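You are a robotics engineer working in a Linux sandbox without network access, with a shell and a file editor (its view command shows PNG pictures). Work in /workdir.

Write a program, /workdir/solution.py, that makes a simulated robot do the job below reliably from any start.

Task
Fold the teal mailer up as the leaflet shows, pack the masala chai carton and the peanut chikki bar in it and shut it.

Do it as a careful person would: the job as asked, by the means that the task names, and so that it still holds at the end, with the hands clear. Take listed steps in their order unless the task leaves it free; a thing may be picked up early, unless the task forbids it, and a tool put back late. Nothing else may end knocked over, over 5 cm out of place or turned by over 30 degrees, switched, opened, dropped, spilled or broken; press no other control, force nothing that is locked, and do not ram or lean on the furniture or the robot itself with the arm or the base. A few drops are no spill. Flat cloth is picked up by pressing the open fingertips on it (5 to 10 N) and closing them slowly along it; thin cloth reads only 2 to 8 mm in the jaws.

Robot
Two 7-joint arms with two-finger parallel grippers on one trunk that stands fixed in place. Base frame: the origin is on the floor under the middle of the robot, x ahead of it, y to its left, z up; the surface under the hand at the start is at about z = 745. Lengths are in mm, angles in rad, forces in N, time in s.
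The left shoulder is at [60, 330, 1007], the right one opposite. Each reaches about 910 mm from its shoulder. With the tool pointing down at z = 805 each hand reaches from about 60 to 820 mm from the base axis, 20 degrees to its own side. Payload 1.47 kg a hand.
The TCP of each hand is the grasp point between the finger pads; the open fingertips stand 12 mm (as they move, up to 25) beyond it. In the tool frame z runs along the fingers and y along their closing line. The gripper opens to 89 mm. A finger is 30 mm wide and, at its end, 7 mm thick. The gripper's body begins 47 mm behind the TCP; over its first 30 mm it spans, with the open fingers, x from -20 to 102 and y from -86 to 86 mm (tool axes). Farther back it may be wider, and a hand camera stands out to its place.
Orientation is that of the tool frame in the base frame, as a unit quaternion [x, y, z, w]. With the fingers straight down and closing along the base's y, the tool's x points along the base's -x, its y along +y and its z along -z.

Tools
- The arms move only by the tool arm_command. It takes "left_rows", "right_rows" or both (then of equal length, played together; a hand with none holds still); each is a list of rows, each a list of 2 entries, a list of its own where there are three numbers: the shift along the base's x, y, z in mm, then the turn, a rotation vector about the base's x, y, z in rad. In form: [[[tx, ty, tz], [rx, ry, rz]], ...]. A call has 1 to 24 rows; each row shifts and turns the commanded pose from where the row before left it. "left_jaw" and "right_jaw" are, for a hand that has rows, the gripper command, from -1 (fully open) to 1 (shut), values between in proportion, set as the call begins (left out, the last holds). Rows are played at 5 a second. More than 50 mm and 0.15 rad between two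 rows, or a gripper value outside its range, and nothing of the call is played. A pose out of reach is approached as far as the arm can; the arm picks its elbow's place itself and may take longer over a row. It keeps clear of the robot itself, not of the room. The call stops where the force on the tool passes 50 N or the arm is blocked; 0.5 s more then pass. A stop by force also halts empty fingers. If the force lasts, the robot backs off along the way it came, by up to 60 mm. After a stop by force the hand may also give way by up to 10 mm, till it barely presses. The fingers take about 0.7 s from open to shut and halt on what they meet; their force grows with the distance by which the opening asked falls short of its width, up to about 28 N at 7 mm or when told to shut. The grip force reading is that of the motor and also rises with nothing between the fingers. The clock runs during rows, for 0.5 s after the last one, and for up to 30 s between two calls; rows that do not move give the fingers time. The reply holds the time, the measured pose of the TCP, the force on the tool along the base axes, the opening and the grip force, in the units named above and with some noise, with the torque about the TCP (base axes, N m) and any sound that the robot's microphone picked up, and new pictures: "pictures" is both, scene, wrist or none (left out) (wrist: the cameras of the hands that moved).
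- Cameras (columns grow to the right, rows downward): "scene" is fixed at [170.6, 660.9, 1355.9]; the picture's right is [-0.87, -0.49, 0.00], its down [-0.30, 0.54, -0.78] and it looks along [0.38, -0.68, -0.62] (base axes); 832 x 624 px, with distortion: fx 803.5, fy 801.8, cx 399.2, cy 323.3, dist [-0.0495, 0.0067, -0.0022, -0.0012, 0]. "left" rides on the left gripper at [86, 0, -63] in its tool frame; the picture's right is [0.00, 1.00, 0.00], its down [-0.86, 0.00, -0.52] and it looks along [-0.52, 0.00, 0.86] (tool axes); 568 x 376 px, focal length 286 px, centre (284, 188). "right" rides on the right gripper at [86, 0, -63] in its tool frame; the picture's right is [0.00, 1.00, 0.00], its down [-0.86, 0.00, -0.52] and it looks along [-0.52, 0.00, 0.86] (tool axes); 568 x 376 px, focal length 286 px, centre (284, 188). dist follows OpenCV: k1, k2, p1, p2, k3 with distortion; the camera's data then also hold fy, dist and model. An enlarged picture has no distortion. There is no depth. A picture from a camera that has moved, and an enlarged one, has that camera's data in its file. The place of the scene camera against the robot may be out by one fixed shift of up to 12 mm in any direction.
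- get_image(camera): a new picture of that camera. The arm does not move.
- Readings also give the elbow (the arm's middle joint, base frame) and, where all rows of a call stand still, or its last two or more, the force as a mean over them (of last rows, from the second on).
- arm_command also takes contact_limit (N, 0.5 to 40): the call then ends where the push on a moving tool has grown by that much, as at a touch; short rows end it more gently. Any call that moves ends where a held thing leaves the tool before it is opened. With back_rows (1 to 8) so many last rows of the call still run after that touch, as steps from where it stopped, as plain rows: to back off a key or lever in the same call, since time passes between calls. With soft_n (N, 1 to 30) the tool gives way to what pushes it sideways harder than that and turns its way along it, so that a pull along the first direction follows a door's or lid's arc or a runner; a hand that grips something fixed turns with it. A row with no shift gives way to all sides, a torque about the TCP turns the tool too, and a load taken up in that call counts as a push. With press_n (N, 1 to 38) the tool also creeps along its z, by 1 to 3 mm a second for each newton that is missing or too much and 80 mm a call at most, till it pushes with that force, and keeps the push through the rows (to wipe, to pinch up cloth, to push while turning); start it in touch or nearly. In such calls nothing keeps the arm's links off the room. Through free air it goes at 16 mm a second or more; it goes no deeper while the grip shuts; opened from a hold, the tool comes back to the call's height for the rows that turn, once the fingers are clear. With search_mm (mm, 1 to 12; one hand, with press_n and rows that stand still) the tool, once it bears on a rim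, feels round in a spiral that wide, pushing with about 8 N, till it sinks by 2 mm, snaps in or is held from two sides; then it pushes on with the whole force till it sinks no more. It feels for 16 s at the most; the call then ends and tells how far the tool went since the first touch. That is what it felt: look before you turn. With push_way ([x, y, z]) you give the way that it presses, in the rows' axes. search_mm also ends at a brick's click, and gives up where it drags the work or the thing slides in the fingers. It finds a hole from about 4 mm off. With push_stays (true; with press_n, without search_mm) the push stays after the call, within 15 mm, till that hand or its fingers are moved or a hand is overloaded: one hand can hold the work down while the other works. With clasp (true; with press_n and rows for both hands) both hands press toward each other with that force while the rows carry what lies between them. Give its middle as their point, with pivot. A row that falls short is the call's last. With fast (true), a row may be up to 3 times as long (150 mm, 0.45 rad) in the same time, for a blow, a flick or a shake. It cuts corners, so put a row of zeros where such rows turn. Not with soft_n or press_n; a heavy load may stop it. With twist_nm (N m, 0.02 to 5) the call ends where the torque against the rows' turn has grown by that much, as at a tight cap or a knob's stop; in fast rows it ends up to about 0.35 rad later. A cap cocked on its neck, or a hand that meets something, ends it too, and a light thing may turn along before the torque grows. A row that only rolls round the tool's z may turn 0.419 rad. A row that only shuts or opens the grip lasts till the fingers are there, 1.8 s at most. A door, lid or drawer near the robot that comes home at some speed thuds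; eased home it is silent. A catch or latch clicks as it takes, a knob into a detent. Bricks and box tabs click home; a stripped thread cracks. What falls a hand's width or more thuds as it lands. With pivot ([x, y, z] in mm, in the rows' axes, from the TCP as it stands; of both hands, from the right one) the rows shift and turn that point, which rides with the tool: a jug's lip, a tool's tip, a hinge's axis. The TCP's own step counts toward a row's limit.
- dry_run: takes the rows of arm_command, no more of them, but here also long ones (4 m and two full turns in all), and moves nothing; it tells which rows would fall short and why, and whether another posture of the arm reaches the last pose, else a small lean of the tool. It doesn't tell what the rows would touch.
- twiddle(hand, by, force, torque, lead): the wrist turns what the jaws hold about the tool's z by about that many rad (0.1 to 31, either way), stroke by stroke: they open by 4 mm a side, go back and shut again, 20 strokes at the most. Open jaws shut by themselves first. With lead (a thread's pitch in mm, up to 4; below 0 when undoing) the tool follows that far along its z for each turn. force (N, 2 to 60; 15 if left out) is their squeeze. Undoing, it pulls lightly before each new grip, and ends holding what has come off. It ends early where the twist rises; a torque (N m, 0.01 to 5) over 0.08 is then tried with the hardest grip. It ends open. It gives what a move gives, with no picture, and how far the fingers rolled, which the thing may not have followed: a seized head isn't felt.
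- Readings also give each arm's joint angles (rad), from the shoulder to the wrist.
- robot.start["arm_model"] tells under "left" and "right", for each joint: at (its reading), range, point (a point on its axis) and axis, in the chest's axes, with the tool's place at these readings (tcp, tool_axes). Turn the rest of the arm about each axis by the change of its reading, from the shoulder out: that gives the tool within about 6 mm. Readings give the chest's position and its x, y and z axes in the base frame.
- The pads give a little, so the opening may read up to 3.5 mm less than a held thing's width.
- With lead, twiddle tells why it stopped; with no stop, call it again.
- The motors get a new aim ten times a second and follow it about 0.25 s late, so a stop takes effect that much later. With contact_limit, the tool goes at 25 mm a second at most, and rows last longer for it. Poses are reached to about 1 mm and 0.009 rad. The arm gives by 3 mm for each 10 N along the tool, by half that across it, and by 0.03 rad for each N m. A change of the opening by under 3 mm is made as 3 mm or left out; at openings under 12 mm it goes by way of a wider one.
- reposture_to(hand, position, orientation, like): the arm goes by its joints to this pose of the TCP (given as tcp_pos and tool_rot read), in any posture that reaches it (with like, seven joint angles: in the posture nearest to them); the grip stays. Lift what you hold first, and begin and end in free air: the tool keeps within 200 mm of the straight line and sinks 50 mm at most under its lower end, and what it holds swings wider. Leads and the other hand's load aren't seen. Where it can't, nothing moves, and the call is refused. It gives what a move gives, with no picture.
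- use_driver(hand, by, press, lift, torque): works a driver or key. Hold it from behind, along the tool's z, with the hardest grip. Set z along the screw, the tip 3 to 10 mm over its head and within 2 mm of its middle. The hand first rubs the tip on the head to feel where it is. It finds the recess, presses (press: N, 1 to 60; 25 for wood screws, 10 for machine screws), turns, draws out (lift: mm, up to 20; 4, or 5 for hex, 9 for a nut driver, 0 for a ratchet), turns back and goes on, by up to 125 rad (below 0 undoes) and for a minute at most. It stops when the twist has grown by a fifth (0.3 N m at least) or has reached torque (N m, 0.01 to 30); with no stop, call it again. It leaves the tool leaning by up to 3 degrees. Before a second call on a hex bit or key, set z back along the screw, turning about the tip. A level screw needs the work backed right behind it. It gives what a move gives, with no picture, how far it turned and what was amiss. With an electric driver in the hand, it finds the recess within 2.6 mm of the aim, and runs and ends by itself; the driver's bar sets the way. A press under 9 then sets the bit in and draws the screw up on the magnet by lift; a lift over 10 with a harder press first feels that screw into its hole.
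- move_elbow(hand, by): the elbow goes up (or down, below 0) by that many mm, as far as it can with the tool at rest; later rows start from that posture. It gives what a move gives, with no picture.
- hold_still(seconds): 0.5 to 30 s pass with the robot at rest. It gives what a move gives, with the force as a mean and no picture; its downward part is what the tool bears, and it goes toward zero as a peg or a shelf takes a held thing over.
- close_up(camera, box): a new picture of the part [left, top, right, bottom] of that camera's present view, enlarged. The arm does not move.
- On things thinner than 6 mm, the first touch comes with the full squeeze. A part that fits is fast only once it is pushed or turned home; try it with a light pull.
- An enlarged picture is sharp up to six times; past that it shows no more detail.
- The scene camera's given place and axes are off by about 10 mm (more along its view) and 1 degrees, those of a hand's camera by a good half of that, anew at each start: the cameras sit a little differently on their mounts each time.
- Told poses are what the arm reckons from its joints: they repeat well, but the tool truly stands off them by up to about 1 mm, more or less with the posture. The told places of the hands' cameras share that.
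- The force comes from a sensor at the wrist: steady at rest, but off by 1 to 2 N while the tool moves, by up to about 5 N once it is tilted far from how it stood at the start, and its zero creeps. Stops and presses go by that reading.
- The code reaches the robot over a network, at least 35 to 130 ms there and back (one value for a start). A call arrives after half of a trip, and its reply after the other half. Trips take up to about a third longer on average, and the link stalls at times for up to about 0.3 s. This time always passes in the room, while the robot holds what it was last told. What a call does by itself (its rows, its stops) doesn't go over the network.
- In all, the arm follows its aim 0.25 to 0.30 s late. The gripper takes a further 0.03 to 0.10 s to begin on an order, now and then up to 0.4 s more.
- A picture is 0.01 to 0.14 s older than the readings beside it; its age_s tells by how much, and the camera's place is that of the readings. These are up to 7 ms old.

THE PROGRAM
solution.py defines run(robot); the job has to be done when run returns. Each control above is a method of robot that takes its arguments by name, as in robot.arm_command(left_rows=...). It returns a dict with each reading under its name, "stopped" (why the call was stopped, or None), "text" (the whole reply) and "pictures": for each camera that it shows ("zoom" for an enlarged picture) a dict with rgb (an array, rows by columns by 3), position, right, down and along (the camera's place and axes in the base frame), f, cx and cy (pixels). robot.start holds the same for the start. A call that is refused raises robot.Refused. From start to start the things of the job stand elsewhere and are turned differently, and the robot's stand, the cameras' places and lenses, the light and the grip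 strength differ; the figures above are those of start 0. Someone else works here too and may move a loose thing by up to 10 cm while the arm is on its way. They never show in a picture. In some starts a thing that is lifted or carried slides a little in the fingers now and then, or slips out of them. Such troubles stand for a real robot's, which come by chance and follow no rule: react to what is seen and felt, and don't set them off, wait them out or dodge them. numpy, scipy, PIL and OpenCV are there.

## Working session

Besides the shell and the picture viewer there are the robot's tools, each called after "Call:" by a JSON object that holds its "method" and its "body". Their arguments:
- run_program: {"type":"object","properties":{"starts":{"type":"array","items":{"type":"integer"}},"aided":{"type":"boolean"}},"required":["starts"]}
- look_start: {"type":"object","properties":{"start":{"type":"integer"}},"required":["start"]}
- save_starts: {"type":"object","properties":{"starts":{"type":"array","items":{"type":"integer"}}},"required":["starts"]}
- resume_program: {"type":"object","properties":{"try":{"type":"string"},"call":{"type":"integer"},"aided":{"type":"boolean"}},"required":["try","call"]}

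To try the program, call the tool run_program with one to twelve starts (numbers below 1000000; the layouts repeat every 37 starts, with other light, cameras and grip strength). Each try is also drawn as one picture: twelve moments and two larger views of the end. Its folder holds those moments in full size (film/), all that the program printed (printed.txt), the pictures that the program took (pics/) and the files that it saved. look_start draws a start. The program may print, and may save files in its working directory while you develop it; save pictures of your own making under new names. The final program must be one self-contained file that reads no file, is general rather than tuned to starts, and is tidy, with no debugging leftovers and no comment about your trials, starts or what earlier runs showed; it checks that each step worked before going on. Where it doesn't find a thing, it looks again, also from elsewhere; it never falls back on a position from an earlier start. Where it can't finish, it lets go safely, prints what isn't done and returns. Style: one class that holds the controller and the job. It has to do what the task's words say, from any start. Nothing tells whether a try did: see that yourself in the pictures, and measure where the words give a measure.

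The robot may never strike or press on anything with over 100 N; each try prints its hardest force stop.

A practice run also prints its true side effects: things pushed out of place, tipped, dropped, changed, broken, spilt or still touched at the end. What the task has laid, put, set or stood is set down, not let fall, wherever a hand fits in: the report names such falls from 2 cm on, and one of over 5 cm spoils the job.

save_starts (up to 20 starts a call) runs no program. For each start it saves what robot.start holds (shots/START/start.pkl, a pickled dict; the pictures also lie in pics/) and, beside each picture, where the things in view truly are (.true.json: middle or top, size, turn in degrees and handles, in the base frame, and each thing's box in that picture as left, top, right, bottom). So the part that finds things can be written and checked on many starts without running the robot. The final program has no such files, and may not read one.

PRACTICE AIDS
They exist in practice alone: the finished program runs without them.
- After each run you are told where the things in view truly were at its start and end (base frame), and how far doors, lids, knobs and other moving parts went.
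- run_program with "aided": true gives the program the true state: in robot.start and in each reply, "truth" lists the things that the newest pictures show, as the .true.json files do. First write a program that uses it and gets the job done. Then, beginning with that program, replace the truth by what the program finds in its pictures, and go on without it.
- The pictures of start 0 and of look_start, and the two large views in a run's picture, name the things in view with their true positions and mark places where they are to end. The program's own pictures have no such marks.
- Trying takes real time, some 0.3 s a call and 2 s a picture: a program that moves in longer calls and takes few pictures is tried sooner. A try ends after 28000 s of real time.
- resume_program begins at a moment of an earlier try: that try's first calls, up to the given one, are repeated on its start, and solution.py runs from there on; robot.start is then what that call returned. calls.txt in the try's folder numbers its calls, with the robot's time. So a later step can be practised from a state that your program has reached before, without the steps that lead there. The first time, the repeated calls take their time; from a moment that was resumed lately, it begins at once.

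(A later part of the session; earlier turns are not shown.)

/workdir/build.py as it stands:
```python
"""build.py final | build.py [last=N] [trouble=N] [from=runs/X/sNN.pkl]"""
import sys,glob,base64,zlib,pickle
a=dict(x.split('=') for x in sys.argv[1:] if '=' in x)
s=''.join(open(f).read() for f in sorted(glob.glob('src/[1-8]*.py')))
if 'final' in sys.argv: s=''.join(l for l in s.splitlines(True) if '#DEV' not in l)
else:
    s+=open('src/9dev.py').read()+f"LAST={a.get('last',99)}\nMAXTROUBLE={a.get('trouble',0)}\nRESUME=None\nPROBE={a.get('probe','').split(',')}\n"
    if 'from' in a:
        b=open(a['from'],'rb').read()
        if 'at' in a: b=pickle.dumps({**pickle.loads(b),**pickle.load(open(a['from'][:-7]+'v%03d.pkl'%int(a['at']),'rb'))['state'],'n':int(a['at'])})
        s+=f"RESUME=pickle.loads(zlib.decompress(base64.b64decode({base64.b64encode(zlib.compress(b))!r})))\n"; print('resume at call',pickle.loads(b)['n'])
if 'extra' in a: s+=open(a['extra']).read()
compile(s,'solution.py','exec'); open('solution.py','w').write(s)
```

```bash
cd /workdir && cat src/3vision.py src/4things.py src/5arrange.py; cat lg.sh mv.sh
```

```text
    # ------------------------------------------------------------------ pictures

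    def snap(self, g):
        """A picture from a hand's camera, with maps of what the robot hides, of what is teal and of cut card edges."""
        picture = self.robot.get_image(camera=HAND[g])["pictures"][HAND[g]]
        return self.view(g, picture)

    def view(self, g, picture):
        rgb = cv2.GaussianBlur(picture["rgb"].astype(np.float32), (0, 0), 0.8)
        view = dict(picture, g=g, rgb=rgb, axes=np.array([picture[k] for k in ("right", "down", "along")]))
        clear = self.clear_part(view)
        green = rgb[..., 1] - rgb[..., 0]
        teal = green > 0.13 * (rgb[..., 1] + rgb[..., 0]) + 4
        teal = cv2.morphologyEx(np.uint8(teal), cv2.MORPH_CLOSE, np.ones((7, 7)))
        brown = cv2.morphologyEx(rgb[..., 0], cv2.MORPH_TOPHAT, np.ones((9, 9))) / (rgb[..., 0] + 20)
        view.update(clear=clear, green=green, teal=np.where(teal, np.float32(1), -clear),
                    cut_edges=cv2.GaussianBlur(brown * teal * clear, (0, 0), 1.5))
        return view

    def clear_part(self, view):
        """1 where the view is free, 0 on its hand's fingers and on the other hand and forearm."""
        g, clear = view["g"], np.ones(view["rgb"].shape[:2], np.float32)
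        half = self.read(g, "opening") / 2
        for side in (1, -1):
            for profile in ([(-2, -2), (6, -2), (14, 30), (14, 55), (-2, 55)], [(-2, 44), (26, 44), (45, 70), (-half, 70)]):
                part = [self.on_hand(g, x, side * (half + y), back) for x in (-17, 17) for y, back in profile]
                cv2.fillConvexPoly(clear, cv2.convexHull(np.int32(self.project(view, np.array(part)))), 0)
        half = self.read(-g, "opening") / 2
        balls = [(0, side * y, back, radius) for side in (1, -1)
                 for y, back, radius in ((half, 6, 18), (half + 4, 28, 22), (half + 14, 52, 28), (32, 85, 36))]
        balls += [(86, 0, 100, 32), (45, 0, 115, 30)] + [(0, 0, back, 52) for back in range(120, 300, 30)]
        balls = [(self.on_hand(-g, *ball[:3]), ball[3]) for ball in balls]
        balls += [(centre, 65) for centre in np.linspace(balls[-1][0], self.read(-g, "elbow"), 9)]
        beyond_mailer = np.linalg.norm((self.rim() - view["position"])[:, :2], axis=1).max()
        for centre, radius in balls:
            ray = self.to_camera(view, centre)
            if -g in self.holds and np.linalg.norm((centre - view["position"])[:2]) > beyond_mailer:
                continue
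            if ray[2] > max(radius, 0.5 * np.linalg.norm(ray)):
                size = view["f"] * radius * np.linalg.norm(ray) / ray[2] ** 2
                cv2.circle(clear, self.project(view, centre).astype(int).tolist(), int(size), 0, -1)
        return clear

    def to_camera(self, view, points):
        mount = self.mount[view["g"]]
        return ((points - view["position"]) @ view["axes"].T - mount[:3]) @ turn(*mount[3:])

    def project(self, view, points):
        rays = self.to_camera(view, points)
        return view["f"] * rays[..., :2] / np.maximum(rays[..., 2:], 5) + [view["cx"] - 0.5, view["cy"] - 0.5]

    def from_above(self, view, image, grid, height=0):
        """An image of a view, laid on a level grid of places at that height over the table."""
        return sample(image, self.project(view, raised(grid, TABLE_Z + height)))

    # ------------------------------------------------------------------ seeing the mailer

    def to_base(self, points):
        return np.asarray(points, float) @ turn(0, 0, self.place[2]).T + vec(*self.place[:2], TABLE_Z)

    def to_mailer(self, points):
        return (points - vec(*self.place[:2], TABLE_Z)) @ turn(0, 0, self.place[2])

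    def folded(self, points):
        """Where points of the flat blank's panels are now, in the base frame."""
        frames = {"floor": (turn(0, 0, self.place[2]), vec(*self.place[:2], TABLE_Z))}
        for name, (parent, crease, axis, _) in PANELS.items():
            if parent:
                axes, origin = frames[parent]
                bent = axes @ turn(axis[0] * self.folds[name], axis[1] * self.folds[name], 0)
                frames[name] = bent, origin + (axes - bent) @ vec(*crease, HALF_CARD)
        return [points[name] @ axes.T + origin for name, (axes, origin) in frames.items()]

    def rim(self, margin=0):
        return np.vstack(self.folded({name: both_faces(p + margin * n) for name, (p, n) in RIMS.items()}))

    def silhouette(self, view):
        mask = np.zeros(view["teal"].shape, np.float32)
        for corners in self.folded(CORNERS):
            for face in np.split(self.project(view, corners), 2):
                cv2.fillPoly(mask, [np.round(8 * face).astype(np.int32)], 1, shift=3)
        return mask

    def match_edges(self, view, reach):
        """Rim points on the expected silhouette, their normals in the picture and where the teal
        really ends along these; then how many points were looked for."""
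        pixels = self.project(view, self.rim())
        ahead = self.folded({name: both_faces(p + 1j * n) for name, (p, n) in RIMS.items()})
        normals = (self.project(view, np.vstack(ahead)) - pixels) @ [[0, 1], [-1, 0]]
        normals /= np.linalg.norm(normals, axis=1, keepdims=True) + 1e-9

        def across(image, steps):
            return sample(image, pixels[:, None] + np.asarray(steps)[:, None] * normals[:, None])

        sides = across(self.silhouette(view), [-5, -3, -1.4, 1.4, 3, 5])
        behind, before = sides[:, :3].max(1) > 0.4, sides[:, 3:].max(1) > 0.4
        normals[before] *= -1
        sought = (behind != before) & (across(view["clear"], [-4, 4]).min(1) > 0.99)
        steps = np.arange(-reach - 3, reach + 4)
        teal, green = across(view["teal"], steps), across(view["green"], steps)
        ends = (teal[:, 1:-5] > 0.5) & (teal[:, 5:-1] < -0.9)
        drop = green[:, :-2] - green[:, 2:]
        strength = ends * drop[:, 2:-2] / (1 + (steps[3:-3] / reach) ** 2)
        found = np.flatnonzero(sought & (strength.max(1) > 0))
        window = strength[found].argmax(1)[:, None] + np.arange(5)
        weights = np.maximum(drop[found[:, None], window], 0) ** 2
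        offsets = (weights * steps[window + 1]).sum(1) / weights.sum(1)
        return found, normals[found], (pixels * normals).sum(1)[found] + offsets, sought.sum()

    def fit(self, views, calibrate=False):
        """Fit the mailer's place and folds (and the cameras' mounts) to its outline in the views.
        Tells whether the outline was found and fixes the place."""
        names = [name for name in PANELS if self.folds[name]]
        slack = [5 if name in ("front", "back", "lid", "flap") or name[0] == "wing" else 3 for name in names]
        slack = np.r_[30, 30, 10, slack, [5, 5, 5, 0.6, 0.6, 0.6] * 2 * calibrate]
        prior = np.r_[self.place, [self.folds[name] for name in names], self.mount[1], self.mount[-1]]

        def misses(change, matches):
            state = prior.copy()
            state[:len(slack)] += change * slack
            self.place, self.mount = state[:3], {1: state[-12:-6], -1: state[-6:]}
            self.folds.update(zip(names, state[3:]))
            rim = self.rim()
            return np.concatenate([(self.project(view, rim[found]) * normals).sum(1) - ends
                                   for view, (found, normals, ends, _) in zip(views, matches)])

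        change, unit = np.zeros(len(slack)), np.eye(len(slack))
        for reach in (24, 16, 10, 6, 4, 3):
            matches = [self.match_edges(view, reach) for view in views]
            miss = misses(change, matches)
            slopes = np.array([misses(change + 1e-3 * e, matches) - miss for e in unit]).T / 1e-3
            step = np.zeros(len(slack))
            for _ in range(5):
                weights = 0.25 / (1 + ((miss + slopes @ step) / (reach / 4)) ** 2)
                information = slopes.T * weights @ slopes + unit
                step = -np.linalg.solve(information, slopes.T @ (weights * miss) + change)
            change += step
            miss = misses(change, matches)
        self.agreement = (abs(miss) < 1.5).sum() / max(60, sum(match[3] for match in matches))
        self.doubt = (np.sqrt(np.diag(np.linalg.inv(information))) * slack)[:3]
        return self.agreement > 0.6 and self.doubt.max() < 1.5

    def search(self, views, turns):
        """Set the mailer's place to where on the table, at one of these turns, most of it is teal."""
        cell, border, layer = 5, 60, 15
        grid = np.arange(0, 1150, cell)[:, None] + 1j * np.arange(-800, 800, cell)
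        points = self.to_mailer(self.rim(-4))[::3]
        levels = np.round(points[:, 2] / layer).astype(int)
        teal = {level: sum(self.from_above(view, view["teal"], grid, level * layer) for view in views)
                for level in set(levels)}
        inner = grid[border:-border, border:-border]
        best = -np.inf
        for angle in turns:
            cells = np.round(points @ turn(0, 0, angle).T / cell).astype(int) + border
            score = sum(teal[level][i:i + inner.shape[0], j:j + inner.shape[1]]
                        for level, (i, j, _) in zip(levels, cells))
            if score.max() > best:
                best, spot = score.max(), inner.flat[score.argmax()]
                self.place = vec(spot.real, spot.imag, angle)

    def overlap(self, views):
        """Teal pixels less other pixels within the expected silhouettes."""
        return sum((self.silhouette(view) * view["teal"]).sum() for view in views)

    def settle(self, views, guesses):
        """Set the mailer's place to the one with most overlap that is reached from these guesses."""
        def loss(place):
            self.place = place
            return -self.overlap(views)

        simplex = np.vstack([np.zeros(3), np.diag([40, 40, 15])])
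        self.place = min((minimize(loss, guess, method="Nelder-Mead", options={"initial_simplex": guess + simplex,
                                                                               "maxfev": 90})
                          for guess in guesses), key=lambda result: result.fun).x

    def scan_fold(self, views, name):
        """Set a fold to the angle that explains the views best; in doubt it stays as expected."""
        expected, scores = self.folds[name], {}
        middles = {panel: raised(points, HALF_CARD) for panel, (points, _) in RIMS.items()}
        for angle in [expected, *range(-15, 130, 3)]:
            self.folds[name] = angle
            rim = self.folded(middles)[list(PANELS).index(name)]
            scores[angle] = self.overlap(views) - 4 * min(abs(angle - expected), 25)
            if name[0].endswith("ear"):
                scores[angle] += 150 * sum(sample(view["cut_edges"], self.project(view, rim)[None]).sum()
                                           for view in views)
        self.folds[name] = max(scores, key=scores.get)

    # ------------------------------------------------------------------ seeing the table and the goods

    def map_table(self, views):
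        """Find the table's near edge, and how far each place is from anything that is not bare table."""
        centre = self.blank_middle()
        votes, rise = np.zeros((2, *TABLE_GRID.shape), np.float32)
        for view in views:
            rgb = cv2.blur(self.from_above(view, view["rgb"], TABLE_GRID), (3, 3))
            teal = self.from_above(view, view["teal"], TABLE_GRID)
            seen = cv2.erode(np.uint8(teal < -0.99), np.ones((7, 7))) > 0
            near = seen & (abs(TABLE_GRID - centre) < 260) & (TABLE_GRID.real > centre.real - 120)
            rise += seen * np.clip(np.gradient(rgb[..., 0] - rgb[..., 2], axis=0), -8, 8)
            if near.sum() > 2000:
                light = rgb.sum(2) + 1
                tint = rgb / light[..., None]
                alike = np.linalg.norm(tint - np.median(tint[near], 0), axis=2) < 0.022
                votes += seen * np.where(alike & (light > 0.65 * np.median(light[near])), 1, -0.8)
        along = np.arange(-350, 350, 10)
        angles, offsets = (a.ravel() for a in np.meshgrid(np.arange(-40, 40, 0.5), np.arange(-380, -90, 1.5)))
        lines = centre + cis(angles)[:, None] * (offsets[:, None] + 1j * along)
        best = on_grid(rise, lines).sum(1).argmax()
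        self.edge = centre + cis(angles[best]) * offsets[best], angles[best]
        covered = np.zeros(TABLE_GRID.shape, np.uint8)
        for corners in self.folded(CORNERS):
            cv2.fillConvexPoly(covered, cv2.convexHull(np.int32(grid_pixels(corners @ [1, 1j, 0]))), 1)
        bare = (votes > 0) | (cv2.dilate(covered, np.ones((9, 9))) > 0) | (self.inside_edge(TABLE_GRID) < 12)
        bare = cv2.morphologyEx(np.uint8(bare), cv2.MORPH_CLOSE, np.ones((9, 9)))
        for name, spot in self.goods.items():
            cv2.fillConvexPoly(bare, np.int32(grid_pixels(footprint(name, spot)).round()), 0)
        self.room = np.float32(TABLE_CELL * (distance_transform_edt(bare) - distance_transform_edt(1 - bare)))

    def inside_edge(self, places):
        point, angle = self.edge
        return ((places - point) / cis(angle)).real

    def colour_blobs(self, view, name, vivid):
        """Convex outlines of the patches that have this thing's colour, red or yellow, at least so vividly."""
        red, green, blue = np.moveaxis(view["rgb"], 2, 0)
        if name == "masala chai carton":
            mask = (red > (1 + 0.45 * vivid) * green + 8) & (green - blue < 0.3 * (red - blue))
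        else:
            mask = (red > (1.3 + 0.8 * vivid) * blue + 8) & (green - blue > 0.4 * (red - blue)) & (red > 1.05 * green)
        mask = cv2.morphologyEx(np.uint8(mask), cv2.MORPH_CLOSE, np.ones((9, 9)))
        hulls = []
        for outline in cv2.findContours(mask, cv2.RETR_EXTERNAL, cv2.CHAIN_APPROX_SIMPLE)[0]:
            if cv2.contourArea(outline) > 150:
                patch = cv2.fillPoly(np.zeros_like(mask), [outline], 1)
                body = cv2.dilate(cv2.erode(patch, np.ones((7, 7))), np.ones((13, 13))) & patch
                if body.sum() > 150:
                    hulls.append(np.float32(cv2.convexHull(cv2.findNonZero(body))[:, 0]))
        return hulls

    def find_thing(self, views, name, rest=0):
        """Middle and turn (of the short side) of a thing lying flat at that height, or None."""
        height = GOODS[name][0][2]

        def misfit(spot, view, blob):
            corners = raised(footprint(name, spot), TABLE_Z + rest + vec([0], [height]))
            hull = cv2.convexHull(np.float32(self.project(view, corners.reshape(8, 3))))[:, 0]
            both = cv2.contourArea(cv2.convexHull(np.vstack([hull, blob])))
            return 2 - (cv2.contourArea(hull) + cv2.contourArea(blob)) / both

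        def labelled(spot, view):
            face = complex(*spot[:2]) + cis(spot[2]) * (vec([-12], [0], [12]) + 1j * vec(-34, 34, -8, 0, 8))
            red, _, blue = self.from_above(view, view["rgb"], face, rest + height).mean(0).T
            pale = blue / (red + 1)
            return pale[2:].mean() > pale[:2].max() + 0.06

        blobs = [(view, blob) for view in views for vivid in (0.4, 1, 1.7)
                 for blob in self.colour_blobs(view, name, vivid)]
        best, most = None, 0.005
        self.fits = []  #DEV
        for view, blob in blobs:
            ray = np.r_[(blob.mean(0) - [view["cx"], view["cy"]]) / view["f"], 1] @ view["axes"]
            x, y, _ = view["position"] + ray * (TABLE_Z + rest + height - view["position"][2]) / min(ray[2], -0.2)
            first = min((vec(x, y, a) for a in range(0, 180, 15)), key=lambda spot: misfit(spot, view, blob))
            if misfit(first, view, blob) < 0.7:
                simplex = first + np.vstack([np.zeros(3), 6 * np.eye(3)])
                spot = minimize(misfit, first, (view, blob), "Nelder-Mead", options={"initial_simplex": simplex}).x
                support = sum(max(0, 0.3 - misfit(spot, *pair)) ** 3 for pair in blobs)
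                support *= 1 if labelled(spot, view) else 0.15
                self.fits = sorted(self.fits + [[round(support ** (1 / 3), 2), *np.round(spot).tolist()]])[::-1][:3]  #DEV
                if support > most:
                    best, most = spot, support
        return best
    # ------------------------------------------------------------------ surveying and placing the blank

    def visit(self, poses):
        self.move({g: [pose] for g, pose in poses.items()}, dwell=1)
        return [self.snap(g) for g in HAND]

    def over_blank(self):
        """Pictures from both hands, side by side over the flat blank."""
        middle = self.blank_middle()
        x, y = min(middle.real, 600) - 30, np.clip(middle.imag, -150, 150)
        return self.visit({g: vec(x, y - g * 160, 960, 0, 0, 0) for g in HAND})

    def survey(self):
        """Look at the table from all sides; the flat blank also serves to calibrate the cameras."""
        def station(x, y, azimuth):
            return {g: vec(x, -g * y, 1100, g * azimuth, 0, 0) for g in HAND}

        self.move({g: [np.r_[self.aim[g][:2], 1110, self.aim[g][3:]]] for g in HAND}, jaws={1: 0, -1: 0})
        stations = [station(400, 170, 165), station(540, 240, 90), station(620, 170, 0), station(560, 260, -90)]
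        for g in sorted(HAND, key=lambda g: g * self.aim[g][1], reverse=True):
            self.repose(g, stations[0][g])
        views = [view for poses in stations for view in self.visit(poses)]
        self.search(views, range(0, 360, 4))
        self.require(self.fit(views, calibrate=True), "the flat mailer cannot be made out")
        views += self.over_blank()
        self.require(self.fit(views, calibrate=True), "the flat mailer does not lie still")
        stations = [station(640, 340, 20), station(420, 400, -30), station(660, 150, 60)]
        for name in GOODS:
            while (spot := self.find_thing(views, name)) is None:
                self.require(stations, f"the {name} cannot be made out")
                views += self.visit(stations.pop(0))
            self.goods[name] = spot
        self.map_table(views)

    def blank_middle(self):
        return complex(*self.place[:2]) + cis(self.place[2]) * BLANK_MIDDLE

    def crowding(self, middles, turns):
        """By how much the blank, with its middle there and so turned, would be too near other things."""
        middles, turns = np.broadcast_arrays(middles, turns)
        rim = np.concatenate([points[::3] for points, _ in RIMS.values()]) - BLANK_MIDDLE
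        room = on_grid(self.room, middles.reshape(-1, 1) + cis(turns.reshape(-1, 1)) * rim).min(1)
        return np.maximum(0, 12 - room).reshape(middles.shape)

    def work_place(self):
        """The middle and turn at which the blank lies free, about square to the table's edge
        and near the robot's middle, with its front wall overhanging."""
        point, angle = self.edge
        skews = np.arange(-12, 13, 4)
        turns = self.place[2] + wrap(angle - 90 - self.place[2]) + skews
        fronts = point + 1j * cis(angle) * np.arange(-300, 301, 10)[:, None]
        goals = fronts + cis(turns) * (BLANK_MIDDLE + 76j)
        cost = (fronts.imag / 70) ** 2 + 0.3 * abs(skews) + self.crowding(goals, turns)
        i, k = np.unravel_index(cost.argmin(), cost.shape)
        return goals[i, k], turns[k]

    def roomy_place(self):
        """The free place a little farther from the table's edge where the arms work most easily."""
        shifts = cis(self.edge[1]) * (np.arange(0, 91, 10)[:, None] + 1j * np.arange(-40, 41, 10)).ravel()
        places = complex(*self.place[:2]) + shifts
        cost = abs((places - EASY_PLACE) / 50) ** 2
        cost += sum(self.crowding(self.blank_middle() + part * shifts, self.place[2]) for part in (0.5, 1))
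        best = places[cost.argmin()]
        return vec(best.real, best.imag, self.place[2])

    def free_way(self, goal, goal_turn):
        """Middles and turns along the shortest way to the goal that keeps clear of other things."""
        count = 12 + int(abs(goal_turn - self.place[2]) / 5)
        line = np.linspace(self.blank_middle(), goal, count)
        turns = np.interp(range(count), [2, count - 3], [self.place[2], goal_turn])
        steps = np.arange(-126, 127, 7)
        offsets = (steps[:, None] + 1j * steps).ravel()
        swerve = abs(offsets[:, None] - offsets) ** 2 / 40
        costs = [abs(offsets) ** 2]
        for middle, angle in zip(line[-2:0:-1], turns[-2:0:-1]):
            overhang = np.maximum(0, 110 - self.inside_edge(middle + offsets))
            costs.append(self.crowding(middle + offsets, angle) ** 2 + overhang ** 2 + (swerve + costs[-1]).min(1))
        way = [costs[0].argmin()]
        for cost in reversed(costs):
            way.append((swerve[way[-1]] + cost).argmin())
        return line + offsets[way], turns

    def slide_blank(self, middles, turns):
        """Press on the flat blank with both hands, far apart, and lead it along a way."""
        spots = [x + 1j * y for x in range(-200, 201, 10) for y in range(-100, 271, 10) if any(
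            cv2.pointPolygonTest(np.float32(panel[3]), (x, y), True) >= 22 for panel in PANELS.values())]
        ways = middles + cis(turns) * (np.array(spots)[:, None] - BLANK_MIDDLE)
        ways += FINGER_CREEP * (ways - ways[:, :1])
        off_table = np.maximum(0, 30 - self.inside_edge(ways)).max(1)
        tracks = {}
        for g in HAND:
            stretch = np.maximum(0, abs(ways - self.shoulder(g)) - 700).max(1)
            wanted = middles.mean() * (1 - g * 150j / abs(middles.mean()))
            way = ways[np.argmin(abs(ways.mean(1) - wanted) + 5 * (off_table + stretch))]
            inward = self.shoulder(g) - way.mean()
            lean = -8j * g + np.clip((abs(inward) - 560) / 12, 0, 14) * inward / abs(inward)
            angles = [(a - turns.mean(), lean.real, lean.imag) for a in turns]
            tracks[g] = np.array([np.r_[raised(place, TABLE_Z + 10) - tip_length(0) * tool_axes(*tool)[:, 2], tool]
                                  for place, tool in zip(way, angles)])
        rise = np.r_[UP, 0, 0, 0]
        self.move({g: [track[0] + height * rise for height in (90, 60, 0)] for g, track in tracks.items()})
        self.send({g: [STILL] * 6 for g in HAND}, press_n=8, push_way=[0, 0, -1])
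        self.move({g: list(self.aim[g] + track[1:] - track[0]) for g, track in tracks.items()},
                  step=14, press_n=8, push_way=[0, 0, -1])
        self.move({g: [self.aim[g] + 20 * rise, self.aim[g] + 70 * rise] for g in HAND})
        origin = middles[-1] - cis(turns[-1]) * BLANK_MIDDLE
        self.place = vec(origin.real, origin.imag, turns[-1])

    def arrange_blank(self):
        """Slide and turn the blank to its work place, stroke by stroke."""
        for _ in range(10):
            goal, goal_turn = self.work_place()
            miss = (goal - self.blank_middle()) / cis(self.edge[1])
            if abs(miss.real) < 11 and abs(miss.imag) < 25 and abs(goal_turn - self.place[2]) < 5:
                return
            middles, turns = self.free_way(goal, goal_turn)
            stroke = abs(turns - turns[0]) < 50
            self.slide_blank(middles[stroke], turns[stroke])
            if not self.find(self.over_blank()):
                self.survey()
        raise RuntimeError("the blank cannot be brought to the table's edge")

#!/bin/bash
# lg.sh run [n lines]: troubles, failed looks, messages and the last lines
for d in runs/$1*; do echo == $d; sed -E 's/ (ok|FAIL) ([0-9.]+) \[[^]]*\]/ \1 \2/; s/; the commanded pose is now the measured one//; s/ [lr][fb]e=9[0-9]\/(89|90)//g; s/ +/ /g; s/^STEP ([0-9]+) .* call/S\1/' $d/log.txt | awk -v n=${2:-2} '{a[NR]=$0} END{for(i=1;i<=NR;i++){ if(a[i]~/^S[0-9]/){split(a[i],w," ");s=w[1]}; if(i>NR-n || (a[i]~/TROUBLE|FAIL|!/ && a[i]!~/click, click/ && !(a[i]~/held thing/ && (s=="S9"||s=="S10")))) print s, a[i]}}' | cut -c1-200; done
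#!/bin/bash
# mv.sh dir from to
awk -v a=$2 -v b=$3 '$1>=a && $1<=b' runs/$1/moves.txt | sed -E 's/\[ +/[/g; s/ +/ /g; s/([0-9])\.[0-9]? ?\]/\1]/g; s/([0-9])\.[0-9]? /\1 /g'
```

```bash
cd /workdir && ls runs | tail -20; cat runs/065_start27/log.txt | cut -c1-220 | head -60; df -h . | tail -1
```

```text
059_start11
059_start19
059_start3
059_start9
060_start11
060_start19
060_start21
060_start3
060_start5
061_start19
062_start3
063_start3
064_start11
065_start14
065_start21
065_start27
065_start3
065_start5
065_start6
066_start21
STEP 0 finding the things call 0 t 0.0
STEP 1 sliding the blank to the table's edge call 18 t 23.8
 slid to [438.1 -34.9  10.4] crowding 0.0 goal [423.+31.j -78. +0.j]
 look 25 r ok 0.99 [0.3 0.2 0.1] [448.6 -34.9  15.6] err [ 0.1 -1.1  0.4  0. ] F=0/0 B=0/-0
 slid to [394.8 -23.6 -32.8] crowding 0.0 goal [423.+31.j -78. +0.j]
 look 32 r ok 0.98 [0.3 0.2 0.1] [412.9 -30.3 -22. ] err [ 0.4 -0.6 -0.   0. ] F=0/0 B=0/-0
 slid to [368.   10.4 -71.3] crowding 0.0 goal [423.+31.j -77. +0.j]
 look 39 r ok 0.97 [0.2 0.2 0.1] [374.4   5.2 -68.5] err [ 0.  -0.5 -0.5  0. ] F=0/0 B=0/-0
 slid to [363.9  17.6 -77.5] crowding 0.0 goal [423.+31.j -78. +0.j]
 look 46 r ok 0.99 [0.2 0.2 0.1] [366.6  16.6 -77. ] err [ 0.5 -0.7  0.   0. ] F=0/nan B=0/-0
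STEP 2 folding up the front wall call 46 t 68.3
 look 50 l ok 1.00 [0.3 0.3 0.1] [366.1  16.2 -77. ] err [ 0.2 -0.2  0.   0. ] F=-1/nan B=0/-0
 look 53 r ok 0.99 [0.4 0.4 0.1] [366.5  16.  -77.1] err [-0.1 -0.5  0.1  0. ] F=-1/0 B=0/0
 look 61 r ok 1.00 [0.3 0.3 0.1] [367.2  15.8 -76.7] err [-0.2 -0.1 -0.3  0. ] F=88/84 B=0/0
STEP 3 creasing the back wall call 61 t 96.5
 look 66 r ok 1.00 [0.3 0.3 0.1] [369.5  13.4 -76.7] err [-0.4  0.6 -0.3  0. ] F=88/84 B=0/0
 look 82 r ok 0.90 [0.2 0.4 0.1] [429.8  17.1 -76.6] err [-0.8  0.4 -0.4  0. ] F=88/84 B=13/14
TROUBLE 82 the back wall did not rise
 look 88 r ok 0.69 [0.3 0.5 0.1] [429.8  21.2 -76.8] err [ 2.4  0.7 -0.2 13. ] F=95/84 B=0/14
 look 92 l ok 0.63 [0.4 0.4 0.1] [429.   19.9 -76.9] err [ 1.3  1.7 -0.1 13. ] F=80/nan B=0/nan
 look 95 r FAIL 0.57 [0.4 0.5 0.2] [429.   19.9 -76.9] err [ 1.3  1.7 -0.1 14. ] F=80/84 B=0/14
 look 95 r FAIL 0.57 [0.4 0.5 0.2] [429.6  20.8 -77.2] err [ 2.   0.9  0.2 14. ] F=80/84 B=0/14
 look 97 r ok 0.77 [0.3 0.4 0.1] [430.2  19.1 -76.7] err [ 0.3  0.8 -0.3 14. ] F=99/84 B=0/14
 look 115 r ok 0.88 [0.3 0.4 0.1] [429.5  18.  -76.7] err [-0.9  0.7 -0.3  0. ] F=98/84 B=27/28
STEP 4 folding up the back wall call 115 t 193.1
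 look 118 r ok 0.99 [0.4 0.3 0.1] [430.6  18.9 -76.7] err [-0.3 -0.6 -0.3  0. ] F=88/84 B=29/28
 look 124 l ok 0.99 [0.3 0.3 0.1] [429.5  19.6 -76.8] err [ 0.7  0.3 -0.2  0. ] F=88/84 B=27/28
 look 133 l ok 0.89 [0.3 0.3 0.1] [433.1  18.7 -77.6] err [ 0.9  0.7 -0.4  0. ] F=88/81 B=90/90
STEP 5 folding in the left back ear call 133 t 237.3
 look 137 r ok 0.83 [0.5 0.8 0.1] [432.7  18.6 -78.1] err [0.7 0.2 0.1 0. ] F=85/81 B=90/nan lbe=-5/nan
 look 140 l ok 0.85 [0.4 0.3 0.2] [433.   18.3 -77.7] err [ 0.3 -0.1 -0.3  0. ] F=85/81 B=90/89 lbe=-14/-20
 look 146 l ok 0.89 [0.3 0.3 0.1] [433.9  16.9 -78.2] err [1.1 0.9 0.2 0. ] F=85/81 B=81/80 lbe=93/91
STEP 6 folding in the left front ear call 146 t 263.6
 look 147 l ok 0.91 [0.3 0.3 0.1] [434.3  17.1 -78.1] err [1.2 0.5 0.1 0. ] F=84/81 B=80/80 lfe=-10/-11
 look 153 l ok 0.90 [0.4 0.3 0.2] [434.5  17.3 -78.1] err [1.4 0.2 0.1 0. ] F=84/79 B=81/80 lfe=96/94
STEP 7 folding in the right back ear call 153 t 277.1
 look 156 l ok 0.93 [0.4 0.6 0.2] [436.   16.  -77.2] err [-0.3 -0.9 -0.8  0. ] F=82/79 B=81/80 rbe=-11/-20
 look 162 r ok 0.84 [0.4 0.3 0.2] [435.4  15.6 -78.4] err [-0.4 -0.3  0.4  0. ] F=79/79 B=81/80 rbe=-14/-20
 look 169 r ok 0.90 [0.3 0.3 0.2] [435.3  15.8 -78.4] err [-0.3 -0.2  0.4  0. ] F=78/79 B=82/81 rbe=93/93
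STEP 8 folding in the right front ear call 169 t 314.6
 look 170 r ok 0.89 [0.3 0.4 0.2] [435.   15.9 -78.4] err [-0.1 -0.   0.4  0. ] F=76/79 B=82/81 rfe=-8/-10
 look 177 r ok 0.89 [0.4 0.4 0.2] [435.5  16.  -78.6] err [-0.1 -0.5  0.6  0. ] F=76/80 B=82/81 rfe=93/93
STEP 9 rolling the right side wall call 177 t 330.3
 look 181 l ok 0.90 [0.3 0.4 0.1] [434.5  17.8 -78. ] err [0.8 0.3 0.  0. ] F=76/80 B=81/nan rO=-1/0
 look 184 r ok 0.93 [0.4 0.6 0.3] [433.9  18.3 -78.3] err [ 0.1 -1.   0.3  1. ] F=76/90 B=81/80 rO=1/0 lfe=96/91
 look 190 r ok 0.83 [0.4 0.6 0.3] [434.4  18.1 -78.3] err [ 0.  -0.4  0.3  0. ] F=90/90 B=90/88 rO=1/nan lfe=96/91
   ! 205 ['heard: click, click']
 look 213 r ok 0.70 [0.4 0.5 0.4] [434.2  18.9 -78.6] err [-0.1 -0.2  0.6  0. ] F=90/90 B=90/88 rO=93/nan lfe=96/91
STEP 10 rolling the left side wall call 213 t 398.1
 look 218 r ok 0.77 [0.3 0.4 0.2] [433.8  18.6 -78.5] err [-0.3  0.3  0.5  0. ] F=91/90 B=90/nan rbe=95/90 lfe=96/91 lO=-1/nan
 look 221 l ok 0.80 [0.5 0.4 0.2] [433.6  18.6 -79. ] err [ 0.7  0.3 -0.   0. ] F=91/90 B=89/88 rbe=95/90 lfe=96/91 lO=0/nan
   ! 236 ['heard: click, click']
 look 244 l ok 0.83 [0.5 0.4 0.4] [434.2  17.6 -78.9] err [-0.5 -0.1 -0.1  0. ] F=91/90 B=91/89 rbe=95/90 lfe=96/90 lO=91/nan
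STEP 11 packing the masala chai carton call 244 t 450.4
 look 249 l ok 0.93 [0.3 0.4 0.2] [434.1  17.5 -79. ] err [-0.6  0.   0.   0. ] F=91/nan B=91/nan lfe=96/90
 sight 253 [400.5 318.7  37.6] [[0.39, 401.0, 319.0, 38.0], [0.39, 400.0, 319.0, 38.0], [0.38, 400.0, 320.0, 37.0]] ([401.0, 319.0, 755.0], 38.0, 0)
 look 258 r ok 0.86 [0.3 0.4 0.2] [433.7  17.4 -79.4] err [-0.5  0.4  0.4  0. ] F=92/nan B=91/nan lbe=95/90
 look 260 r ok 0.84 [0.3 0.4 0.2] [433.7  17.3 -79.4] err [-0.6  0.4  0.4  0. ] F=92/nan B=91/nan lbe=95/90
 look 262 r ok 0.86 [0.3 0.4 0.2] [433.8  17.4 -79.4] err [-0.5  0.3  0.4  0. ] F=92/nan B=91/nan lbe=95/90
 look 264 r ok 0.86 [0.3 0.4 0.2] [433.8  17.5 -79.4] err [-0.5  0.3  0.4  0. ] F=93/nan B=91/nan lbe=95/90
/dev/vda        252G  3.1G   79G   4% /
```

```bash
cd /workdir && ./mv.sh 065_start27 61 115 | cut -c1-170; echo; ./mv.sh 065_start3 35 70 | grep -E "crease|hold|pinch" | cut -c1-170; grep -h -A3 "STEP 3" runs/065_*/log.txt | grep look | cut -c1-150
```

```text
62 98 release 836 r[155 83 235] F[-0 -0 -0] w0 l[50 28 78] F[-1 0 -0] w0.0
63 100 hold 797 r[155 83 235] F[0 -0 0] w0 l[70 86 4] F[-5 -0 13] w0.0
64 102 hold 799 r[155 83 235] F[-0 -0 0] w0 l[70 86 3] F[-6 -3 26] w0.0
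65 103 park 743 r[144 89 234] F[-0 -0 0] w0 l[70 86 3] F[-6 -3 26] w0.0
67 108 pinch 820 r[44 -59 22] F[-0 -1 0] w40 l[73 84 3] F[-6 -2 26] w0.0
68 109 pinch 823 r[44 -56 22] F[-0 -1 -0] w2 l[73 84 3] F[-5 -3 26] w0.0
69 115 crease_back 881 r[46 13 113] F[3 -4 -1] w3 l[72 85 4] F[-4 -1 24] w0.0
70 116 crease_back 881 r[46 13 113] F[3 -4 -1] w3 l[72 85 4] F[-4 -1 25] w0.0
71 117 crease_back 882 r[45 -32 78] F[2 -0 -0] w2 l[72 85 3] F[-4 0 22] w0.0
72 118 release 836 r[44 -33 78] F[0 -1 -0] w2 l[93 83 77] F[-1 0 -0] w0.0
73 120 crease_back 885 r[44 -33 78] F[-0 -1 0] w2 l[209 35 105] F[-1 0 -0] w0.0
74 122 crease_back 887 r[44 -55 33] F[-0 -1 1] w2 l[219 -24 104] F[-1 0 -0] w0.0
75 123 crease_back 888 r[44 -56 23] F[0 -1 0] w3 l[219 -24 104] F[-1 0 -0] w0.0
76 125 hold 797 r[44 -56 23] F[-0 -1 0] w2 l[158 10 9] F[-1 0 -0] w0.0
77 127 hold 799 r[44 -56 23] F[-0 -0 -0] w2 l[159 8 3] F[-2 -3 32] w0.0
78 128 release 830 r[44 -57 23] F[0 -1 -0] w30 l[159 8 3] F[-2 -2 32] w0.0
79 130 release 831 r[82 -56 88] F[0 -1 0] w30 l[159 8 3] F[-1 -2 32] w0.0
80 132 park 743 r[136 -67 235] F[-1 -0 0] w0 l[159 8 3] F[-3 -3 34] w0.0
81 134 repose 329 r[136 -67 235] F[-0 -0 0] w0 l[159 8 3] F[-2 -3 32] w0.0
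84 135 let_go 1260 r[136 -70 254] F[-0 0 0] w0 l[158 9 3] F[-2 -2 32] w0.0
85 136 release 836 r[136 -70 254] F[-0 -0 0] w0 l[183 7 74] F[-0 0 -0] w0.0
86 138 park 743 r[174 10 235] F[-0 -1 0] w0 l[183 7 74] F[-1 0 -0] w0.0
87 144 repose 329 r[174 9 235] F[-0 -1 -0] w0 l[183 7 74] F[-1 0 -0] w0.0
89 146 park 743 r[144 90 234] F[-0 -0 0] w0 l[179 6 74] F[-1 0 -0] w0.0
90 148 repose 329 r[145 89 235] F[-0 -0 0] w0 l[179 6 74] F[-1 0 -0] w0.0
91 150 park 743 r[145 89 235] F[-0 -0 0] w0 l[149 85 221] F[-0 -0 0] w0.0
93 153 hold 797 r[143 90 235] F[-0 -0 0] w0 l[66 88 9] F[-1 0 -0] w0.0
94 155 hold 799 r[143 90 235] F[-0 -0 0] w0 l[67 87 3] F[-1 -2 24] w0.0
96 159 repose 329 r[149 0 329] F[-0 -0 0] w0 l[67 87 3] F[-1 -2 24] w0.0
98 161 park 743 r[145 90 234] F[-0 -0 0] w0 l[68 86 3] F[-1 -1 24] w0.0
99 163 repose 329 r[144 89 235] F[-0 -0 0] w0 l[68 86 3] F[-1 -2 24] w0.0
100 167 pinch 820 r[45 -59 23] F[1 -1 1] w40 l[68 86 3] F[-1 -2 24] w0.0
101 169 pinch 823 r[45 -56 23] F[-1 -0 0] w2 l[68 86 3] F[-1 -2 24] w0.0
102 174 crease_back 881 r[47 15 113] F[2 -1 -6] w2 l[67 86 5] F[-0 -2 24] w0.0
103 175 crease_back 881 r[47 15 113] F[2 -1 -6] w2 l[67 86 5] F[-0 -2 25] w0.0
104 177 crease_back 882 r[44 -31 79] F[-2 3 -4] w3 l[68 86 3] F[-1 -1 22] w0.0
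105 178 release 836 r[46 -32 79] F[0 -2 0] w2 l[91 84 75] F[-1 0 -0] w0.0
106 180 crease_back 885 r[46 -32 79] F[0 -1 0] w2 l[205 40 117] F[-1 0 -0] w0.0
107 182 crease_back 887 r[46 -54 32] F[0 -1 -0] w2 l[205 40 117] F[-1 0 -0] w0.0
108 183 crease_back 888 r[46 -55 23] F[-0 -1 0] w2 l[205 40 117] F[-1 0 -0] w0.0
109 184 hold 797 r[47 -56 23] F[1 -1 -0] w2 l[158 11 9] F[-2 -0 2] w0.0
110 187 hold 799 r[46 -57 22] F[0 -1 -1] w2 l[158 10 4] F[-1 -3 32] w0.0
111 188 release 830 r[46 -56 23] F[0 -1 0] w30 l[158 10 3] F[-1 -2 32] w0.0
112 189 release 831 r[84 -57 87] F[-0 -1 -0] w30 l[158 10 3] F[-0 -2 31] w0.0
113 191 park 743 r[138 -67 234] F[-0 -0 0] w0 l[158 10 3] F[-1 -2 32] w0.0
114 193 repose 329 r[137 -67 234] F[-0 -0 -0] w0 l[158 10 3] F[-0 -2 32] w0.0

42 64 hold 797 r[155 82 234] F[-0 0 0] w0 l[66 88 8] F[-0 -0 -0] w0.0
43 66 hold 799 r[155 82 234] F[-0 0 0] w0 l[66 86 3] F[0 -2 24] w0.0
46 72 pinch 820 r[45 -59 23] F[0 0 0] w40 l[66 87 3] F[0 -2 24] w0.0
47 73 pinch 823 r[45 -55 23] F[-1 1 0] w2 l[66 87 3] F[0 -2 24] w0.0
48 79 crease_back 881 r[46 15 114] F[1 -1 -2] w2 l[65 87 4] F[0 -2 24] w0.0
49 80 crease_back 881 r[46 15 114] F[1 -1 -1] w2 l[65 87 4] F[-0 -2 24] w0.0
50 81 crease_back 882 r[45 -31 78] F[0 1 -0] w2 l[66 88 3] F[-0 0 22] w0.0
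52 85 crease_back 885 r[45 -32 78] F[-0 0 0] w2 l[205 40 117] F[-0 0 -0] w0.0
53 87 crease_back 887 r[45 -53 33] F[-0 0 0] w2 l[205 -29 116] F[0 0 -0] w0.0
54 89 crease_back 888 r[45 -55 23] F[-0 0 0] w3 l[205 -29 117] F[-0 0 -0] w0.0
55 91 hold 797 r[45 -55 24] F[-0 0 0] w3 l[157 11 9] F[-0 -0 0] w0.0
56 93 hold 799 r[45 -55 23] F[-0 1 -0] w3 l[158 9 3] F[1 -3 32] w0.0
65 109 hold 797 r[158 10 9] F[-0 0 0] w0 l[156 8 3] F[1 -3 32] w0.0
66 111 hold 799 r[158 8 3] F[-1 -2 32] w0 l[156 8 3] F[1 -2 31] w0.0
 look 54 r ok 0.99 [0.4 0.3 0.1] [ 504.1 -120.8  260.7] err [ 0.2 -0.1  0.3  0. ] F=88/84 B=0/0
 look 70 r ok 0.96 [0.3 0.3 0.1] [ 505.2 -120.1  260.6] err [-0.  -0.2  0.4  0. ] F=87/84 B=26/26
 look 45 l ok 0.97 [0.3 0.3 0.1] [506.  102.8 277.5] err [ 0.7 -1.1  0.5  0. ] F=89/85 B=0/0
 look 61 l ok 0.92 [0.3 0.3 0.1] [507.5 101.7 277.6] err [-0.3 -0.4  0.4  0. ] F=89/85 B=27/26
 look 66 r ok 1.00 [0.3 0.3 0.1] [369.5  13.4 -76.7] err [-0.4  0.6 -0.3  0. ] F=88/84 B=0/0
 look 82 r ok 0.90 [0.2 0.4 0.1] [429.8  17.1 -76.6] err [-0.8  0.4 -0.4  0. ] F=88/84 B=13/14
 look 45 r ok 1.00 [0.3 0.4 0.1] [369.8 110.9 284.6] err [ 0.2  1.2 -0.6  0. ] F=88/84 B=0/-0
 look 61 r ok 0.93 [0.2 0.4 0.1] [438.8 128.1 284.8] err [-2.  -0.3  0.2  0. ] F=88/84 B=26/26
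 look 53 l ok 0.99 [0.3 0.3 0.1] [449.   13.  -78.8] err [ 0.8 -1.2 -0.2  0. ] F=88/84 B=0/0
 look 69 l ok 0.93 [0.3 0.3 0.1] [449.9  12.2 -78.8] err [ 1.  -1.1 -0.2  0. ] F=88/84 B=26/26
 look 51 r ok 0.99 [0.4 0.3 0.1] [ 455.2 -111.6  263.4] err [-1.6 -0.4 -0.4  0. ] F=87/84 B=0/-0
 look 67 r ok 0.96 [0.3 0.3 0.1] [ 448.3 -149.2  263.5] err [-1.2 -0.4  0.5  0. ] F=87/84 B=26/26
```

```bash
cd /workdir && ls runs/065_start27 runs/065_start27/pics | head -150 | tr '\n' ' '; cat sv.py | head -30
```

```text
runs/065_start27: calls.txt film film.png log.txt moves.txt pics printed.txt q.txt s00.pkl s01.pkl s02.pkl s03.pkl s04.pkl s05.pkl s06.pkl s07.pkl s08.pkl s09.pkl s10.pkl s11.pkl s12.pkl s13.pkl s14.pkl s15.pkl s16.pkl s17.pkl solution.py v005.pkl v006.pkl v008.pkl v009.pkl v011.pkl v012.pkl v014.pkl v015.pkl v017.pkl v018.pkl v024.pkl v025.pkl v031.pkl v032.pkl v038.pkl v039.pkl v045.pkl v046.pkl v050.pkl v053.pkl v061.pkl v066.pkl v082.pkl v088.pkl v092.pkl v095.pkl v097.pkl v115.pkl v118.pkl v124.pkl v133.pkl v137.pkl v140.pkl v146.pkl v147.pkl v153.pkl v156.pkl v162.pkl v169.pkl v170.pkl v177.pkl v181.pkl v184.pkl v190.pkl v213.pkl v218.pkl v221.pkl v244.pkl v249.pkl v253.pkl v258.pkl v260.pkl v262.pkl v264.pkl v266.pkl v271.pkl v274.pkl v278.pkl v283.pkl v285.pkl v287.pkl v289.pkl v291.pkl v296.pkl v302.pkl v305.pkl v314.pkl v315.pkl v322.pkl v325.pkl v330.pkl v337.pkl v340.pkl v346.pkl v347.pkl v353.pkl v359.pkl  runs/065_start27/pics: 000_left.json 000_left.png 000_right.json 000_right.png 000_scene.json 000_scene.png 006_right.json 006_right.png 007_left.json 007_left.png 009_right.json 009_right.png 010_left.json 010_left.png 013_right.json 013_right.png 014_left.json 014_left.png 016_right.json 016_right.png 017_left.json 017_left.png 020_right.json 020_right.png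 021_left.json 021_left.png 029_right.json 029_right.png 030_left.json 030_left.png 037_right.json 037_right.png 038_left.json 038_left.png 046_right.json 046_right.png 047_left.json 047_left.png 055_right.json 055_right.png 056_left.json 056_left.png 061_left.json from rp import *
d=sys.argv[1]; ims=[]
for n in sys.argv[2:]:
    j,v=load(f'runs/{d}/v{int(n.strip("o")):03d}.pkl')
    if 'o' in n: print(j.track([v]),j.agreement); ims.append(draw(j,v,1))
    else: ims.append(cv2.resize(pickle.load(open(f'runs/{d}/v{int(n):03d}.pkl','rb'))['picture']['rgb'],None,fx=1,fy=1,interpolation=cv2.INTER_CUBIC))
save(ims,min(2,len(ims)))
```

```bash
cd /workdir && ls runs/065_start27/pics/*scene.png; python3 build.py from=runs/065_start27/s03.pkl at=66 last=3 probe=crease_back,hold,release,pinch
```

```text
runs/065_start27/pics/000_scene.png
runs/065_start27/pics/103_scene.png
resume at call 66
```

Call:
{"method": "resume_program", "body": {"try": "065_start27", "call": 66, "aided": true}}

```text
start 27: the program ran to its end; ended at 145 s after 68 calls; force stops 0; side effects: gift box left inner is still touched; picture: runs/067_start27/film.png
truly, at the start (base frame, mm): teal mailer middle [482.0, 11.0, 746.0], turned 58.0 degrees; masala chai carton middle [401.0, 319.0, 755.0], turned -142.0 degrees; teal mailer inside top [478.0, 13.0, 748.0], turned 58.0 degrees; peanut chikki bar middle [687.0, -219.0, 753.0], turned 49.0 degrees; teal mailer right inner wall middle [583.0, 176.0, 746.0], turned to 0.0 degrees (shut 90.0, open 0.0); teal mailer right wall top middle [565.0, 147.0, 746.0], turned to 0.0 degrees (shut 90.0, open 0.0); teal mailer right back ear middle [468.0, 154.0, 746.0], turned to 0.0 degrees (shut 90.0, open 0.0); teal mailer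 right outer wall middle [547.0, 117.0, 746.0], turned to -0.0 degrees (shut 90.0, open 0.0); gram flour dough middle [571.0, -671.0, 781.0], turned 13.0 degrees; teal mailer right lid wing middle [388.0, 192.0, 746.0], turned to 0.0 degrees (shut 90.0, open 0.0); teal mailer right front ear middle [616.0, 63.0, 746.0], turned to -0.0 degrees (shut 90.0, open 0.0); press piston middle [528.0, -569.0, 760.0], turned 13.0 degrees; press cap middle [483.0, -481.0, 793.0], turned 13.0 degrees; dough saucer middle [571.0, -671.0, 749.0], turned 13.0 degrees; teal mailer back wall middle [406.0, 57.0, 746.0], turned to -0.0 degrees (shut 90.0, open 0.0); leaflet middle [802.0, 156.0, 878.0], turned -84.0 degrees
truly, at the end (base frame, mm): teal mailer middle [429.0, -9.0, 747.0], turned -77.0 degrees; masala chai carton middle [401.0, 319.0, 755.0], turned -142.0 degrees; teal mailer inside top [433.0, -8.0, 748.0], turned -77.0 degrees; peanut chikki bar middle [687.0, -219.0, 753.0], turned 49.0 degrees; teal mailer left wall top middle [393.0, 147.0, 746.0], turned to -0.5 degrees (shut 90.0, open 0.0); teal mailer left inner wall middle [385.0, 180.0, 746.0], turned to 0.6 degrees (shut 90.0, open 0.0); teal mailer left outer wall middle [401.0, 113.0, 747.0], turned to -0.0 degrees (shut 90.0, open 0.0); teal mailer left front ear middle [341.0, 88.0, 776.0], turned to -10.7 degrees (shut 90.0, open 0.0); teal mailer left back ear middle [485.0, 122.0, 759.0], turned to 0.2 degrees (shut 90.0, open 0.0); teal mailer left lid wing middle [565.0, 131.0, 797.0], turned to 0.2 degrees (shut 90.0, open 0.0); teal mailer front wall middle [371.0, -22.0, 778.0], turned to 84.1 degrees (shut 90.0, open 0.0); teal mailer back wall middle [512.0, 10.0, 760.0], turned to 25.1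 degrees (shut 90.0, open 0.0); teal mailer right front ear middle [393.0, -135.0, 776.0], turned to -10.7 degrees (shut 90.0, open 0.0); teal mailer lid middle [588.0, 28.0, 797.0], turned to 0.1 degrees (shut 90.0, open 0.0); teal mailer right outer wall middle [458.0, -131.0, 747.0], turned to 0.5 degrees (shut 90.0, open 0.0); teal mailer right wall top middle [465.0, -165.0, 747.0], turned to 0.2 degrees (shut 90.0, open 0.0)
truly, parts that move: teal mailer right inner wall turns from 90 (shut) to 0 (open) degrees: 0 at the start, 0 to 0.1 on the way, 0.1 at the end; teal mailer right wall top turns from 90 (shut) to 0 (open) degrees: 0 at the start, 0 to 0.3 on the way, 0.2 at the end; teal mailer right back ear turns from 90 (shut) to 0 (open) degrees: 0 at the start, 0 to 0.2 on the way, 0.2 at the end; teal mailer right outer wall turns from 90 (shut) to 0 (open) degrees: -0 at the start, -0 to 0.8 on the way, 0.5 at the end; teal mailer right lid wing turns from 90 (shut) to 0 (open) degrees: 0 at the start, 0 to 0.1 on the way, 0.1 at the end; teal mailer right front ear turns from 90 (shut) to 0 (open) degrees: -0 at the start, -26.8 to 0.1 on the way, -10.7 at the end; teal mailer back wall turns from 90 (shut) to 0 (open) degrees: -0 at the start, -0 to 57.9 on the way, 25.1 at the end; teal mailer lid turns from 90 (shut) to 0 (open) degrees: -0 at the start, -0 to 0.4 on the way, 0.1 at the end
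stopped at step 4
```

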